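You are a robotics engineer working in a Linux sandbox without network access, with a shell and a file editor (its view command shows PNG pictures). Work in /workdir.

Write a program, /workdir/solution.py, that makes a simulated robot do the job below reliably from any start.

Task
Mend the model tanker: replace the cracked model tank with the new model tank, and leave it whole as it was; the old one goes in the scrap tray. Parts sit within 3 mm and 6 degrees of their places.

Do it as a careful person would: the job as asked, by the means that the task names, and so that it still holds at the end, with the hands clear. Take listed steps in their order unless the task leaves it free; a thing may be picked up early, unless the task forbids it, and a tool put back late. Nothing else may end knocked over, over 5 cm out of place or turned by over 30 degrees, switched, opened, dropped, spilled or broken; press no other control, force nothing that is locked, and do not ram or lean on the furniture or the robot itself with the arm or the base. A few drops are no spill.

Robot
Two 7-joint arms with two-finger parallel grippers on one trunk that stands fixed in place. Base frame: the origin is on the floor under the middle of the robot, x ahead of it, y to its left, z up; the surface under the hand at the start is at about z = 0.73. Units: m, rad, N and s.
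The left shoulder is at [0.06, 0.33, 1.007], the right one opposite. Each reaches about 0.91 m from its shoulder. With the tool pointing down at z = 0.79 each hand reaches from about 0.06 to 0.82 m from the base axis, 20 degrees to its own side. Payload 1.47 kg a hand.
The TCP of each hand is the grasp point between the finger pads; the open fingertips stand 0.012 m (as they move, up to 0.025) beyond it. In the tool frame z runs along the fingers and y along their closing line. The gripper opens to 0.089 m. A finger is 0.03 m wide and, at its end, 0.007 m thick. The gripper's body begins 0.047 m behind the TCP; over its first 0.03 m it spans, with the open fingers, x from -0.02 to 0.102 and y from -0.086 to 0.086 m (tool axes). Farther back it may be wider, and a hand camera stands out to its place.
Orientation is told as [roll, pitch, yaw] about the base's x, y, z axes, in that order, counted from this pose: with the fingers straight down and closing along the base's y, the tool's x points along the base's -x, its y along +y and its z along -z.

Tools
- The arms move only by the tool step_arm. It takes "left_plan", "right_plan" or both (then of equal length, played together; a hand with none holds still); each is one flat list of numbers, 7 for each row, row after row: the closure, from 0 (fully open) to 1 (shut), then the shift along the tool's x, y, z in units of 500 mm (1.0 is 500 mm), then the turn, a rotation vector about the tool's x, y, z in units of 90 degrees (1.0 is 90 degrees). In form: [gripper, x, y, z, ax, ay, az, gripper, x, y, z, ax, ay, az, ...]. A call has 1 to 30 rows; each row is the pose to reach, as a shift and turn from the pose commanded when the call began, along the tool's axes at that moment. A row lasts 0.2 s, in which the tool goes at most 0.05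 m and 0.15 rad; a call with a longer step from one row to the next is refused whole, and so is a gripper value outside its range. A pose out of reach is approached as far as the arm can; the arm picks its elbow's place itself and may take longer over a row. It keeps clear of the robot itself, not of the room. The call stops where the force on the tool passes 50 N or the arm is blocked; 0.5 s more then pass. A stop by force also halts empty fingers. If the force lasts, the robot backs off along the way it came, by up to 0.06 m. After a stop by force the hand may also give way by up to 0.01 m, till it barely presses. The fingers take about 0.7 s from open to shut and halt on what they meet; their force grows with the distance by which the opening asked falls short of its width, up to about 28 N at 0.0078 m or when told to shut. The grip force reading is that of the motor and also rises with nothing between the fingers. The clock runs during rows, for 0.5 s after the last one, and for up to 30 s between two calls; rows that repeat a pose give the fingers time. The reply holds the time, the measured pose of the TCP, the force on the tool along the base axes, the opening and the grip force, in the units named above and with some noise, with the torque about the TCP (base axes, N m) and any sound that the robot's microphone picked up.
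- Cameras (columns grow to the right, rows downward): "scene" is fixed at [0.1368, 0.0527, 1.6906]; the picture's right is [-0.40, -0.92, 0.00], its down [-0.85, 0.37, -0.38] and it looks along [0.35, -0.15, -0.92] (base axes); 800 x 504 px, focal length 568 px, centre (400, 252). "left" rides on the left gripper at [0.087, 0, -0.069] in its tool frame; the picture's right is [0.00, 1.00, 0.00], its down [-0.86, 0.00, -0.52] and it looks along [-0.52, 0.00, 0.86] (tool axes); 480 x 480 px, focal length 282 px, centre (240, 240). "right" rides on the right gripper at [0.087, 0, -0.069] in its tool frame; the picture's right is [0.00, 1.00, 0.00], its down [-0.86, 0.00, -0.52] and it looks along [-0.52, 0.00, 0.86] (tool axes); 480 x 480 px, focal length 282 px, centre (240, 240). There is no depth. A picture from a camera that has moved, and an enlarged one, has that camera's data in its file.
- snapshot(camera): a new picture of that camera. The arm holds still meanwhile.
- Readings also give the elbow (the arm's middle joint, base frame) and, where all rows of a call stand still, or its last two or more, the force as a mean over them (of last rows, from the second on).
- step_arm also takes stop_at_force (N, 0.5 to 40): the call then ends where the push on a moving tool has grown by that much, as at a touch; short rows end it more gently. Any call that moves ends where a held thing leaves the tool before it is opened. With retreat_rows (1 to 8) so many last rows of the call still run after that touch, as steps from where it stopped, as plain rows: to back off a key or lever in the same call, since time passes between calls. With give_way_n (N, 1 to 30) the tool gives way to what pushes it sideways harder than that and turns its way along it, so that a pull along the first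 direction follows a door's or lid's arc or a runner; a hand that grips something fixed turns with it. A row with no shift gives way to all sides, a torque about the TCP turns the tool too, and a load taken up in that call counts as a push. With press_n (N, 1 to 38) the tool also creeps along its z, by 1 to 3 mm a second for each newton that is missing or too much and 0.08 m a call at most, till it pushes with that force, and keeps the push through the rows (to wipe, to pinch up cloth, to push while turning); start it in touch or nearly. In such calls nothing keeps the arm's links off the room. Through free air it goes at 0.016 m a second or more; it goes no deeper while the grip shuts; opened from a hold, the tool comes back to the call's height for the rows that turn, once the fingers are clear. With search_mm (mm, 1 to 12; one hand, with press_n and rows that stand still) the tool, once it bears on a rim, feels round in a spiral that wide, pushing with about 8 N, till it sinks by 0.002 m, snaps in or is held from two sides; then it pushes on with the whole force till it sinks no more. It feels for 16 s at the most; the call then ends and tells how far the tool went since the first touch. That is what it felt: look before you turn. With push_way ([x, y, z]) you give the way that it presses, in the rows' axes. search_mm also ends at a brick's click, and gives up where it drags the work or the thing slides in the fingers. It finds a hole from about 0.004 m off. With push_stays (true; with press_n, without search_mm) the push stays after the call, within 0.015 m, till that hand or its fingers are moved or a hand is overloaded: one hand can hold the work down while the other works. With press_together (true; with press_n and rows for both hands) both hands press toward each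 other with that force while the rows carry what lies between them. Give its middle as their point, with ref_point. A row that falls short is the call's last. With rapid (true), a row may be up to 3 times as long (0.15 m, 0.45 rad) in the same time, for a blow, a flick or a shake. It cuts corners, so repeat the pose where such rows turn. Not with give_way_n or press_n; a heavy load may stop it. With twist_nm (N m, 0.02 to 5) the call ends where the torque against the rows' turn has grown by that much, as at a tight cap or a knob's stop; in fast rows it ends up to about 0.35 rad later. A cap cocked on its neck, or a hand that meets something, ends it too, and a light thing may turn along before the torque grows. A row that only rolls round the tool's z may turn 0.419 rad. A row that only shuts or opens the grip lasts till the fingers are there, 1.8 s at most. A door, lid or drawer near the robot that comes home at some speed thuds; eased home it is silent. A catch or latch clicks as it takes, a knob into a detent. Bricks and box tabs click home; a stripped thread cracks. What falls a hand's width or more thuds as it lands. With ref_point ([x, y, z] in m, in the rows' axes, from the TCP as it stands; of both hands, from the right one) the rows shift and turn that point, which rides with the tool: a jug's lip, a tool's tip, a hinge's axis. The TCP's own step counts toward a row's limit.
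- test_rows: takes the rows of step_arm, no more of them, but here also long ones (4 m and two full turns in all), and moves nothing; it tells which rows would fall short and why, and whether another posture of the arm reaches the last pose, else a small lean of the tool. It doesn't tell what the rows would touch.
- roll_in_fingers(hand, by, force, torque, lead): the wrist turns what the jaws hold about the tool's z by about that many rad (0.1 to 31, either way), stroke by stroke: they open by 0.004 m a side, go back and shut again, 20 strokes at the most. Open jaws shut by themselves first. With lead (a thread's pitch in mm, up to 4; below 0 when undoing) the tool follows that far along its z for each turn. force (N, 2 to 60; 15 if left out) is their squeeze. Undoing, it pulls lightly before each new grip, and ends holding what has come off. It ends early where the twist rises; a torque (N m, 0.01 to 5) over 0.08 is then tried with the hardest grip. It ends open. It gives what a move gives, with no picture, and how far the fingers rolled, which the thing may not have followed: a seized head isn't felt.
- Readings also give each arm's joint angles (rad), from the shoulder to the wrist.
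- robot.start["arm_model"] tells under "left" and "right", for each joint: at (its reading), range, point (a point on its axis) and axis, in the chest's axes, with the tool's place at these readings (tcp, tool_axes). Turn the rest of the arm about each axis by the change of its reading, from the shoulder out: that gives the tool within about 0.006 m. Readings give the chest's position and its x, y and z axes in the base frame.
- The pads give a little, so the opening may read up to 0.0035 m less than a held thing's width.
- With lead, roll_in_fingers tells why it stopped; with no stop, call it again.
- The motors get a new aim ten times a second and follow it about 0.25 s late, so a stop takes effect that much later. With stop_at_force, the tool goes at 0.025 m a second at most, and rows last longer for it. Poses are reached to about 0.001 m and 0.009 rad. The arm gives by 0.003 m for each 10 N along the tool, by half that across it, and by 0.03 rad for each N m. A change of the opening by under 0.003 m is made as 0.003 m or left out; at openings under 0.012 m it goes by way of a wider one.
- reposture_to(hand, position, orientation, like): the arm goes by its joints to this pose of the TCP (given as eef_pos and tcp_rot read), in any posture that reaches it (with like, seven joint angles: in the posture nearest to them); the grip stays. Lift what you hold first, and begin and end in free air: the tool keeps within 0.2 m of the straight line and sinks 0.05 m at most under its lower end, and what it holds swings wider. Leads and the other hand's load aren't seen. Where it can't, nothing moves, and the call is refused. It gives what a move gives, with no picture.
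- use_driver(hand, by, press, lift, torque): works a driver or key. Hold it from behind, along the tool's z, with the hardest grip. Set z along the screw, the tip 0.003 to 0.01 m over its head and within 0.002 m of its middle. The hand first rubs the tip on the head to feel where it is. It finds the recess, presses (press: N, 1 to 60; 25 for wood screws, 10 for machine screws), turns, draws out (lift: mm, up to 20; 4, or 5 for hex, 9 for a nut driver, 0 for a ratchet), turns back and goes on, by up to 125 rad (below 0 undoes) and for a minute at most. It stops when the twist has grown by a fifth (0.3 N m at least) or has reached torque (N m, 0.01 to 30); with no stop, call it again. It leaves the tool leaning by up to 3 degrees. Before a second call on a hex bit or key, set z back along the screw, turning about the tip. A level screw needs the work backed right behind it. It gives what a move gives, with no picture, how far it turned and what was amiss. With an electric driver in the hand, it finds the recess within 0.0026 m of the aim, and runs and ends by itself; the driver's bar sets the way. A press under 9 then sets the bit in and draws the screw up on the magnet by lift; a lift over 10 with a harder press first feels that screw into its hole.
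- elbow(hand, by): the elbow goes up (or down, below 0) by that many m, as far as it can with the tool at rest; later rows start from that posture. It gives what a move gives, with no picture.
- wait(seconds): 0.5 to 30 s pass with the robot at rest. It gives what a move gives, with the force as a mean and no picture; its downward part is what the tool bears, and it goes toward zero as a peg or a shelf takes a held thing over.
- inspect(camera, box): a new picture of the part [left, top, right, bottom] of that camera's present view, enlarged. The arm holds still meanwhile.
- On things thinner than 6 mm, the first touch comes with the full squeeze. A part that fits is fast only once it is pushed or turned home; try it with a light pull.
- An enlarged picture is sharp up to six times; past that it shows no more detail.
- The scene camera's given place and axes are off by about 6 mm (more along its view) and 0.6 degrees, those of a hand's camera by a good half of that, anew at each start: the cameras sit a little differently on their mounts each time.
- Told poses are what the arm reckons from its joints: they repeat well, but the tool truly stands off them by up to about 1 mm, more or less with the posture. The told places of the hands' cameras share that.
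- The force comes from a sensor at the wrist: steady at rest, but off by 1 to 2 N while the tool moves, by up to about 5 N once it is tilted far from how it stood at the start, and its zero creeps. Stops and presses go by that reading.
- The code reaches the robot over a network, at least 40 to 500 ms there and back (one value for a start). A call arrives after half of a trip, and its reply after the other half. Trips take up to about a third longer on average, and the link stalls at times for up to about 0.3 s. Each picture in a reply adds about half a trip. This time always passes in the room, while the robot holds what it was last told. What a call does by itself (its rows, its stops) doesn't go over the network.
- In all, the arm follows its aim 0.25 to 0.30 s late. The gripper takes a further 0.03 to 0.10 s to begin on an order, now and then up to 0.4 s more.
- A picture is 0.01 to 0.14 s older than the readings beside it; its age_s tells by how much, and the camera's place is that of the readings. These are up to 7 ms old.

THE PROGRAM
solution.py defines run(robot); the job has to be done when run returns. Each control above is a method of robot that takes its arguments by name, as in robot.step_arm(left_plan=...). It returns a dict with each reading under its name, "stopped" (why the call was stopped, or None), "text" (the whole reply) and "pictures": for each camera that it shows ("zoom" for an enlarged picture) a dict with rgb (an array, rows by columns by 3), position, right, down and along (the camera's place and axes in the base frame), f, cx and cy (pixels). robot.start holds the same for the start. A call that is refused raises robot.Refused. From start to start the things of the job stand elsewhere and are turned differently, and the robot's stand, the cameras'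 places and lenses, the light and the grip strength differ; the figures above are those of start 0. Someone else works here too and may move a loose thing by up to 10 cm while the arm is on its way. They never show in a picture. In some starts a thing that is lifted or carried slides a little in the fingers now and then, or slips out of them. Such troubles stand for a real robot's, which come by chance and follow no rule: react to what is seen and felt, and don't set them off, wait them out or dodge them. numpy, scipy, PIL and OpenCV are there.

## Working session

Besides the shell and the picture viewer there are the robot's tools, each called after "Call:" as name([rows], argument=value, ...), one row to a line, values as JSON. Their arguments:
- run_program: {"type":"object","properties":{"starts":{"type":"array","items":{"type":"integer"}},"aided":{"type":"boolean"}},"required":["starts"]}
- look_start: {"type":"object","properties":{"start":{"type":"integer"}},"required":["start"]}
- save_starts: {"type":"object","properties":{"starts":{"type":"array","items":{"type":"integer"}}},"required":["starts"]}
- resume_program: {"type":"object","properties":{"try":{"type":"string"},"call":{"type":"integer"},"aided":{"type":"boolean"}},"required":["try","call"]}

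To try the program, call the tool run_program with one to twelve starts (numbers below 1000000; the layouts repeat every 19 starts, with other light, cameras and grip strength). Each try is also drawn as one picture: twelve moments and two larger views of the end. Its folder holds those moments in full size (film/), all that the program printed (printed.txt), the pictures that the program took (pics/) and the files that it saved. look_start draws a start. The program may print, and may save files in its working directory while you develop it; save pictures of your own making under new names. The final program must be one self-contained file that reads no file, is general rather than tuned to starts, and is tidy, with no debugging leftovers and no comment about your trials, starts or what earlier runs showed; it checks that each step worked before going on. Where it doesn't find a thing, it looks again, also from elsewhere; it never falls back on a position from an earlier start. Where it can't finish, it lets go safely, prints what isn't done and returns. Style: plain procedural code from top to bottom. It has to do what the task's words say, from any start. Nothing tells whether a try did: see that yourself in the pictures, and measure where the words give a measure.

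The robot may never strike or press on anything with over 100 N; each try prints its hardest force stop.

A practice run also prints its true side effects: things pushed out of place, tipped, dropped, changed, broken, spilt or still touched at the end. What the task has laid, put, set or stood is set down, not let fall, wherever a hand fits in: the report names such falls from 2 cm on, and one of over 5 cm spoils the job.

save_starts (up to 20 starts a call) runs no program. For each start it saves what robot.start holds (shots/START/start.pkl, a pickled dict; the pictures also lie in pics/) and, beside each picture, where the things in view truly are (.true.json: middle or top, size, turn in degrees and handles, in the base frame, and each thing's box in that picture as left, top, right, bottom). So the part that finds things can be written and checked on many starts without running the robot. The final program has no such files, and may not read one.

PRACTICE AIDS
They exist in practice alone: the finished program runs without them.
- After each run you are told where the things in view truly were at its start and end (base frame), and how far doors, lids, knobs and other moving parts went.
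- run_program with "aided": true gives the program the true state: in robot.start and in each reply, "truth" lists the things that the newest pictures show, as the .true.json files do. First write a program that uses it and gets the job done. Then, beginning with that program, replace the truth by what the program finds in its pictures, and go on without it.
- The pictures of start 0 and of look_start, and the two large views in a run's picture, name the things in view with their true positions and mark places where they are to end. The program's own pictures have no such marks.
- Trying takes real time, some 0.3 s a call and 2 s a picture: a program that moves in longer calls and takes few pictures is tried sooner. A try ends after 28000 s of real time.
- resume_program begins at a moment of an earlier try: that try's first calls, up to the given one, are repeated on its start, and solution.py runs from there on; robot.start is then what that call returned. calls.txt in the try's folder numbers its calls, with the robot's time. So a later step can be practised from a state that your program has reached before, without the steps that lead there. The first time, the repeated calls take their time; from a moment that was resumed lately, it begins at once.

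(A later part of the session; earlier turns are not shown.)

```bash
cd /workdir; dev/sum.sh 035_start41 | cut -c1-400; dev/sum.sh 035_start44 | cut -c1-400; grep -v '^ *[0-9.]* *c[0-9]' runs/035_start41/log.txt | grep -n -E 'locate|TROUBLE|====|DROP|plan|board' | cut -c1-200 | sed -n 20,100p
```

```text
== 035_start41
{chassis s0.47} 
 19.2 ladder False R.0 R.0 st-0.2 pk 
 59.4 rear strap False R.0 <pop> p4.5:0.3 p9:-0.3 R.0 st-0.6 pk 
 91.3 front strap False L.0 <pop> p4.5:0.4 p9:-0.1 L.0 st-0.8 pk 
 124.5 cracked tank True L.0 L.0 !! the cracked tank slipped out of the fingers {scrap s0.40} R.0 
 191.9 cracked tank True R.0 R.0 st1.4 OK -0.1 -0.4 0.7 
 235.5 new tank True L.0 L.0 !! the new tank slipped out of the fingers {chassis s0.46} 
 335.9 new tank True 
 335.9 push new tank left [537. 204. 787.7 -0. 180. ] [ 0. -52. 0.] dragged [ -0.41 -52.51 -0.58] F [-0.3, 0.6, 0.1] 
 375.8 push new tank left [537.3 153.4 785.3 -0. 180. ] [ 0. -42. 0.] dragged [ -0.2 -42.46 0.31] F [-0.3, 0.8, 0.0] 
 419.2 push new tank left [552.4 120.6 773.5 -15. 180. ] [-13.46 -50.23 0. ] dragged [-13.38 -50.93 -0.35] F [0.1, 1.0, -0.3] 
 457.1 push new tank left [501.7 -83.7 785.4 -15. 180. ] [13.46 50.23 0. ] dragged [13.59 50.21 -0.44] F [-0.1, -0.1, -0.3] 
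 504.3 push new tank left [534. 125.6 785.3 -0. 180. ] [ 0. -52. 0.] dragged [ 0.8 -53.2 0.04] F [0.0, 0.2, -0.5] !! the new tank does not keep its place {scrap s0.08} !! not found: scrap tray {scrap s0.09} !! not found: scrap tray {scrap s0.07} !! not found: scrap tray {scrap s0.08} !! not found: scrap tray {scrap s0.06} !! not found: scrap tray {scrap s0.08} !! not found: scrap tray {scrap s0.11
== 035_start44
{chassis s0.47} 
 19.5 ladder False R.1 R.1 st-2.0 pk 
 61.8 rear strap False R.2 <pop> p4.5:0.3 p9:0.0 R.1 st-1.1 pk 
 105.0 front strap False R.3 <pop> p4.5:-0.4 p9:0.3 R.3 st-1.3 pk 
 150.6 cracked tank True R.2 R.1 !! the cracked tank slipped out of the fingers 
 219.1 new tank True L.5 L.5 L.6 !! the new tank slipped out of the fingers 
 342.4 new tank True R.8 R.8 d-0.5 OK 0.5 -0.6 0.6 
 406.7 front strap True R.2 R.2 !! the right hand fell short of its aim R.0 st-0.4 pk {chassis s0.47} 
 477.2 front strap True R.2 R.1 HOLD[0.0, -0.1, -5.3, -0.0, 0.1, 0.0] {chassis s0.40} !! the front strap met something above its seat R.2 st-0.4 pk 
 558.8 front strap True R.2 R.1 {chassis s0.39} !! the front strap met something above its seat R.1 HOLD[-0.3, 0.1, -5.0, 0.1, 0.3, 0.0] st-0.5 pk {chassis s0.43} 
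 638.6 front strap True R.2 R.2 !! the front strap met something above its seat R.1 st-1.4 pk 
 707.8 front strap True R.2 R.2 !! the front strap met something above its seat R.2 st-1.0 pk 
 776.7 front strap True L.0 L.0 st-0.5 pk 
 819.5 front strap True L.0 HOLD[-0.1, -0.0, -5.3, -0.0, 0.5, -0.0] L.0 st-0.4 pk 
 849.6 front strap True L.0 L.0 st-0.4 pk 
 879.3 front strap True L.0 L.0 st-0.5 pk 
 909.3 front strap True L.0 L.0 st-0.7 pk 
 939.8 front strap True L.0 L.0 st1.8 pk 
 969.5 front strap True L.0 L.0 st-0.1 pk 
 999.5 front strap True L.0 L.0 st-0.2 pk 
 1029.9 front strap True L.0 L.0 st-0.4 pk 
 1061.8 front strap True L.0 L.0 st-0.6 pk 
 1093.4 front strap True L.0 L.0 st-0.4 pk 
 1124.2 front strap True L.0 L.0 st-0.2 pk 
 1155.3 front strap True L.0 L.0 st-0.6 pk 
 1186.5 front strap True L.0 L.0 st-0.4 pk 
 1218.0 front strap True L.0 L.0 st-0.6 pk 
 1248.9 front strap True L.0 L.0 st-0.5 pk {chassis s0.41} {rear s0.45} 
 1298.1 front strap True L.0 L.0 st-0.4 pk 
 1345.0 front strap True L.0 L.0 st-0.2 pk 
 1377.4 front strap True L.0 L.0 st-0.2 pk 
 1410.1 front strap True L.0 L.0 st-0.6 pk 
 1442.7 front strap True L.0 L.0 st-0.3 pk 
 1475.4 front strap True L.0 L.0 st-0.1 pk 
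 1507.6 front strap True L.0 L.0 st-0.3 pk 
 1539.5 front strap True L.0 L.0 st-0.3 pk 
 1572.0 front strap True L.0 L.0 st-0.3 pk 
 1603.8 front strap True L.0 L.0 st-0.2 pk 
 1636.5 front strap True L.0 L.0 st-0.3 pk 
 1668.5 front strap True L.0 L.0 st-0.4 pk 
 1700.6 front strap True L.0 L.0 st-0.8 pk 
 1732.3 front strap True L.0 L.0 st-0.3 pk 
 1763.1 front strap True L.0 L.0 st-0.4 pk 
 1795.1 front strap True L.0 L.0 st-0.3 pk {chassis s0.42} {rear s0.48} 
 1847.4 front strap True L.0 L.0 st-0.7 pk 
 1896.0 front strap True L.0 L.0 st-0.3 pk 
 1928.0 front strap True L.0 L.0 st-0.7 pk 
 1959.6 front strap True L.0 L.0 st-0.7 pk 
 1991.0 front strap True L.0 L.0 st-0.5 pk 
 2022.4 front strap True L.0 L.0 st-0.6 pk 
 2053.8 front strap True L.0 L.0 st-0.6 pk 
 2084.7 front strap True L.0 L.0 st-0.5 pk 
 2115.9 front strap True L.0 L.0 st5.0 !! the front strap found no firm place to stand L.0 HOLD[-0.1, 0.1, -5.4, 0.0, 0.1, 0.0] st-0.3 pk {chassis s0.45} {rear s0.48} 
 2178.6 front strap True L.0 L.0 st-0.8 pk 
 2219.9 front strap True L.0 L.0 st-0.4 pk 
 2250.3 front strap True L.0 HOLD[-2.1, 0.0, -0.4, 0.0, -0.1, 0.0] L.0 st-0.6 pk 
 2281.3 front strap True L.0 L.0 st-0.5 pk 
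 2311.1 front strap True L.0 L.0 st-0.2 pk 
 2341.1 front strap True L.0 L.0 st-0.4 pk 
 2371.1 front strap True L.0 L.0 st-0.6 pk 
 2401.0 front strap True L.0 L.0 st-0.7 pk 
 2430.8 front strap True L.0 L.0 st-0.8 pk 
 2460.2 front strap True L.0 L.0 st-0.6 pk 
 2490.4 front strap True L.0 L.0 st-0.8 pk 
 2520.7 front strap True L.0 L.0 st-0.7 pk 
 2550.8 front strap True L.0 L.0 st-0.5 pk 
 2580.6 front strap True L.0 L.0 st-0.7 pk 
 2610.8 front strap True L.0 L.0 st-0.6 pk 
 2640.5 front strap True L.0 L.0 st-0.6 pk {chassis s0.41} 
 2688.1 front strap True L.0 L.0 st5.4 !! the front strap found no firm place to stand END GAVE UP
98:  91.3 plan front strap 9.6 left tilt 0.00 0.00 w 62 c 0 cam -1.0 to [488.  262.  739.2 -99.5   0. ] None stretch [426, 368]
101:  98.8 locate chassis 0.75 [453.4  32.3 738.6 -99.7   0.2] ERR [-1.7  1.9  0.1] yaw 0.3 tilt 0
103:  98.8 locate front strap 0.70 [459.3  67.7 783.6 -99.7   0.2] ERR [-1.7  1.6 -0.7] yaw 0.3 tilt 0
108: 110.4 plan front strap 6.5 left tilt 0.01 0.00 w 62 c 0 cam -1.0 to [488.  262.  739.1 -99.7   0. ] None stretch [447, 368]
114: 124.5 locate front strap 0.67 [488.5 262.1 738.4 -99.7   0. ] ERR [-0.5  1.1 -0.9] yaw 0.3 tilt 0
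116: 124.5 ==== cracked tank True
117: 124.5 plan cracked tank 0.0 left tilt 0.00 0.00 w 54 c 0 cam -1.0 to [587.4 -33.1 744.1  97.1   0. ] scrap tray stretch [436, 571]
120: 132.4 locate chassis 0.84 [452.4  32.7 738.6 -99.6   0.2] ERR [-0.6  1.3  0.1] yaw 0.4 tilt 0
122: 132.4 locate cracked tank 0.88 [452.5  32.5 783.3 -99.6   0.1] ERR [-1.5  1.4  0. ] yaw 0.4 tilt 0
125: 142.2 plan cracked tank 0.0 left tilt 0.00 0.00 w 54 c 0 cam -1.0 to [587.4 -33.1 744.1  97.1   0. ] scrap tray stretch [456, 571]
126: 142.2 DROP cracked tank
127: 148.4 TROUBLE the cracked tank slipped out of the fingers
130: 166.3 board 0.68 [512.  70.] -6.0
138: 166.3 locate chassis 0.60 [452.1  30.6 737.6 -99.5   0.1] ERR [-0.9 -0.7 -1. ] yaw 0.5 tilt 0
148: 166.3 locate scrap tray 0.40 [589.2 -30.6 740.2  97.    0. ] ERR [1.2 1.4 1.2] yaw 0.0 tilt 0
155: 166.3 locate new tank 0.73 [ 598.5  155.5  738.7 -132.6    0. ] ERR [-1.5 -0.5  0.4] yaw 0.4 tilt 0
157: 166.3 locate front strap 0.98 [488.3 260.8 738.6 -99.7   0. ] ERR [-0.7 -0.2 -0.7] yaw 0.3 tilt 0
159: 166.3 locate rear strap 0.82 [ 584.4 -217.1  738.5   -9.5    0. ] ERR [ 1.4  0.9 -0.8] yaw 0.5 tilt 0
163: 166.3 locate ladder 0.96 [ 464.4 -169.5  738.6  170.5    0. ] ERR [ 1.4  1.5 -0.5] yaw 0.5 tilt 0
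192: 191.9 locate cracked tank 0.67 [572.8   3.3 753.  122.1  12.1] ERR [1.3 0.9 0.1] yaw 0.1 tilt 12
193: 191.9 board 0.69 [512.  70.] -6.0
194: 191.9 plan cracked tank 0.5 right tilt 0.06 0.20 w 54 c 0 cam -1.0 to [589.2 -30.6 744.2  97.    0. ] scrap tray stretch [527, 560]
195: 191.9 ==== cracked tank True
196: 191.9 plan cracked tank 0.5 right tilt 0.06 0.20 w 54 c 0 cam -1.0 to [589.2 -30.6 744.2  97.    0. ] scrap tray stretch [527, 560]
199: 213.7 locate cracked tank 0.88 [572.9   2.7 753.6 122.1  12.1] ERR [1.6 0.3 0.7] yaw 0.1 tilt 12
202: 223.4 plan cracked tank 0.5 right tilt 0.05 0.20 w 54 c 0 cam -1.0 to [589.2 -30.6 744.2  97.    0. ] scrap tray stretch [542, 560]
206: 226.6 locate scrap tray 0.69 [588.5 -29.7 738.1  97.1   0. ] ERR [ 0.5  2.3 -0.9] yaw 0.1 tilt 0
214: 235.5 locate scrap tray 0.59 [588.7 -29.8 738.   97.1   0. ] ERR [ 0.7  2.2 -1. ] yaw 0.1 tilt 0
221: 235.5 locate cracked tank 0.89 [589.1 -29.9 742.7  97.1   0.2] ERR [1.1 0.2 0.4] yaw 0.1 tilt 0
223: 235.5 ==== new tank True
224: 235.5 plan new tank 0.4 left tilt 0.00 0.00 w 54 c 0 cam -1.0 to [452.1  30.5 782.6 -99.5   0.1] chassis stretch [496, 436]
232: 243.8 locate new tank 0.88 [ 599.2  155.9  738.4 -133.     0. ] ERR [-0.7 -0.1  0.1] yaw 0.0 tilt 0
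235: 255.4 plan new tank 0.0 left tilt 0.00 0.00 w 54 c 0 cam -1.0 to [452.1  30.5 782.6 -99.5   0.1] chassis stretch [511, 436]
236: 255.4 DROP new tank
237: 260.6 TROUBLE the new tank slipped out of the fingers
240: 279.3 board 0.64 [512.  70.] -7.0
248: 279.3 locate chassis 0.46 [453.4  33.8 738.2 -99.8   0.1] ERR [ 0.4  2.5 -0.4] yaw 0.2 tilt 0
250: 279.3 locate scrap tray 0.72 [589.  -30.8 740.8  97.    0.1] ERR [1.  1.2 1.8] yaw 0.0 tilt 0
265: 279.3 locate cracked tank 0.57 [589.  -29.2 745.5  97.5   0.2] ERR [1.  0.9 3.2] yaw 0.5 tilt 0
267: 279.3 locate front strap 0.87 [488.1 260.4 738.5 -99.6   0. ] ERR [-0.9 -0.6 -0.8] yaw 0.4 tilt 0
269: 279.3 locate rear strap 0.89 [ 583.8 -216.7  738.5   -9.6    0. ] ERR [ 0.8  1.3 -0.8] yaw 0.4 tilt 0
273: 279.3 locate ladder 0.85 [ 464.2 -169.7  738.5  170.5    0. ] ERR [ 1.2  1.3 -0.6] yaw 0.5 tilt 0
307: 302.0 locate new tank 0.78 [533.2 118.5 741.1 -99.3  11.5] ERR [-1.5  0.8  0.3] yaw -0.3 tilt 10
319: 335.9 locate new tank 0.70 [533.1 118.4 740.8 -99.2  11.4] ERR [-1.7  0.6 -0.1] yaw -0.2 tilt 10
320: 335.9 board 0.65 [512.  70.] -7.0
321: 335.9 ==== new tank True
322: 335.9 ==== push new tank left [537.  204.  787.7  -0.  180. ] [  0. -52.   0.]
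357: 375.8 locate new tank 0.84 [538.8  77.  738.  -97.4   1.3] ERR [-0.8  0.3 -0.3] yaw 0.6 tilt 0
358: 375.8 ==== push new tank left [537.3 153.4 785.3  -0.  180. ] [  0. -42.   0.]
371: 419.2 locate new tank 0.81 [530.7  37.9 738.2 -97.7   0. ] ERR [-1.3  0.9 -0.1] yaw 0.3 tilt 0
372: 419.2 ==== push new tank left [552.4 120.6 773.5 -15.  180. ] [-13.46 -50.23   0.  ]
385: 457.1 locate new tank 0.81 [524.3  -1.5 738.2 -99.3   0. ] ERR [ 0.3  0.5 -0.1] yaw 0.7 tilt 0
386: 457.1 ==== push new tank left [501.7 -83.7 785.4 -15.  180. ] [13.46 50.23  0.  ]
399: 504.3 locate new tank 0.81 [ 535.2   38.   738.  -103.6    0. ] ERR [-0.8  1.  -0.3] yaw 0.4 tilt 0
400: 504.3 ==== push new tank left [534.  125.6 785.3  -0.  180. ] [  0. -52.   0.]
413: 542.5 locate new tank 0.80 [531.6  -0.9 738.3 -98.9   0. ] ERR [0.6 1.1 0. ] yaw 0.1 tilt 0
414: 542.5 TROUBLE the new tank does not keep its place
417: 564.5 board 0.67 [512.  70.] -7.0
423: 564.5 locate chassis 0.59 [452.5  34.7 737.5 -99.7   0.1] ERR [-0.4  3.4 -1.1] yaw 0.3 tilt 0
431: 564.5 locate scrap tray 0.08 [586.3 -30.7 738.2  96.5   0. ] ERR [-22.7  97.3  -0.8] yaw -24.5 tilt 0
446: 564.5 locate cracked tank 0.72 [ 606.9 -121.1  739.5  120.2    0. ] ERR [ 1.9  1.9 -2.8] yaw 0.2 tilt 0
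461: 564.5 locate new tank 0.58 [530.1   1.2 738.  -98.7   0. ] ERR [-0.9  3.2 -0.3] yaw 0.3 tilt 0
463: 564.5 locate front strap 0.77 [487.8 260.1 738.2 -99.5   0. ] ERR [-1.2 -0.9 -1.1] yaw 0.5 tilt 0
471: 564.5 locate rear strap 0.83 [ 600.8 -247.3  738.3  -45.3    0. ] ERR [ 1.8  1.7 -1. ] yaw -0.3 tilt 0
475: 564.5 locate ladder 0.80 [ 464.2 -169.4  738.2  170.5    0. ] ERR [ 1.2  1.6 -0.9] yaw 0.5 tilt 0
476: 564.5 board 0.71 [512.  70.] -7.0
477: 564.5 TROUBLE not found: scrap tray
480: 587.3 board 0.70 [512.  70.] -7.0
482: 587.3 locate chassis 0.71 [452.7  34.7 737.1 -99.6   0.1] ERR [-0.3  3.4 -1.5] yaw 0.4 tilt 0
492: 587.3 locate scrap tray 0.09 [585.5 -31.2 737.8  96.7   0. ] ERR [-23.5  96.8  -1.2] yaw -24.3 tilt 0
499: 587.3 locate cracked tank 0.75 [ 607.3 -121.   738.6  120.2    0. ] ERR [ 2.3  2.  -3.7] yaw 0.2 tilt 0
506: 587.3 locate new tank 0.66 [530.7   1.2 737.5 -98.3   0. ] ERR [-0.3  3.2 -0.8] yaw 0.7 tilt 0
508: 587.3 locate front strap 0.93 [487.9 260.3 737.9 -99.6   0. ] ERR [-1.1 -0.7 -1.4] yaw 0.4 tilt 0
510: 587.3 locate rear strap 0.85 [ 600.8 -247.3  738.   -45.3    0. ] ERR [ 1.8  1.7 -1.3] yaw -0.3 tilt 0
514: 587.3 locate ladder 0.95 [ 464.  -169.3  738.1  170.5    0. ] ERR [ 1.   1.7 -1. ] yaw 0.5 tilt 0
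515: 587.3 board 0.70 [512.  70.] -7.0
516: 587.3 TROUBLE not found: scrap tray
519: 607.7 board 0.66 [512.  70.] -7.0
527: 607.7 locate chassis 0.50 [452.8  34.1 737.4 -99.7   0.1] ERR [-0.2  2.8 -1.2] yaw 0.3 tilt 0
531: 607.7 locate scrap tray 0.07 [586.2 -30.9 737.8  96.9   0. ] ERR [-22.8  97.1  -1.2] yaw -24.1 tilt 0
538: 607.7 locate cracked tank 0.76 [ 606.5 -120.8  738.2  120.2    0. ] ERR [ 1.5  2.2 -4.1] yaw 0.2 tilt 0
```

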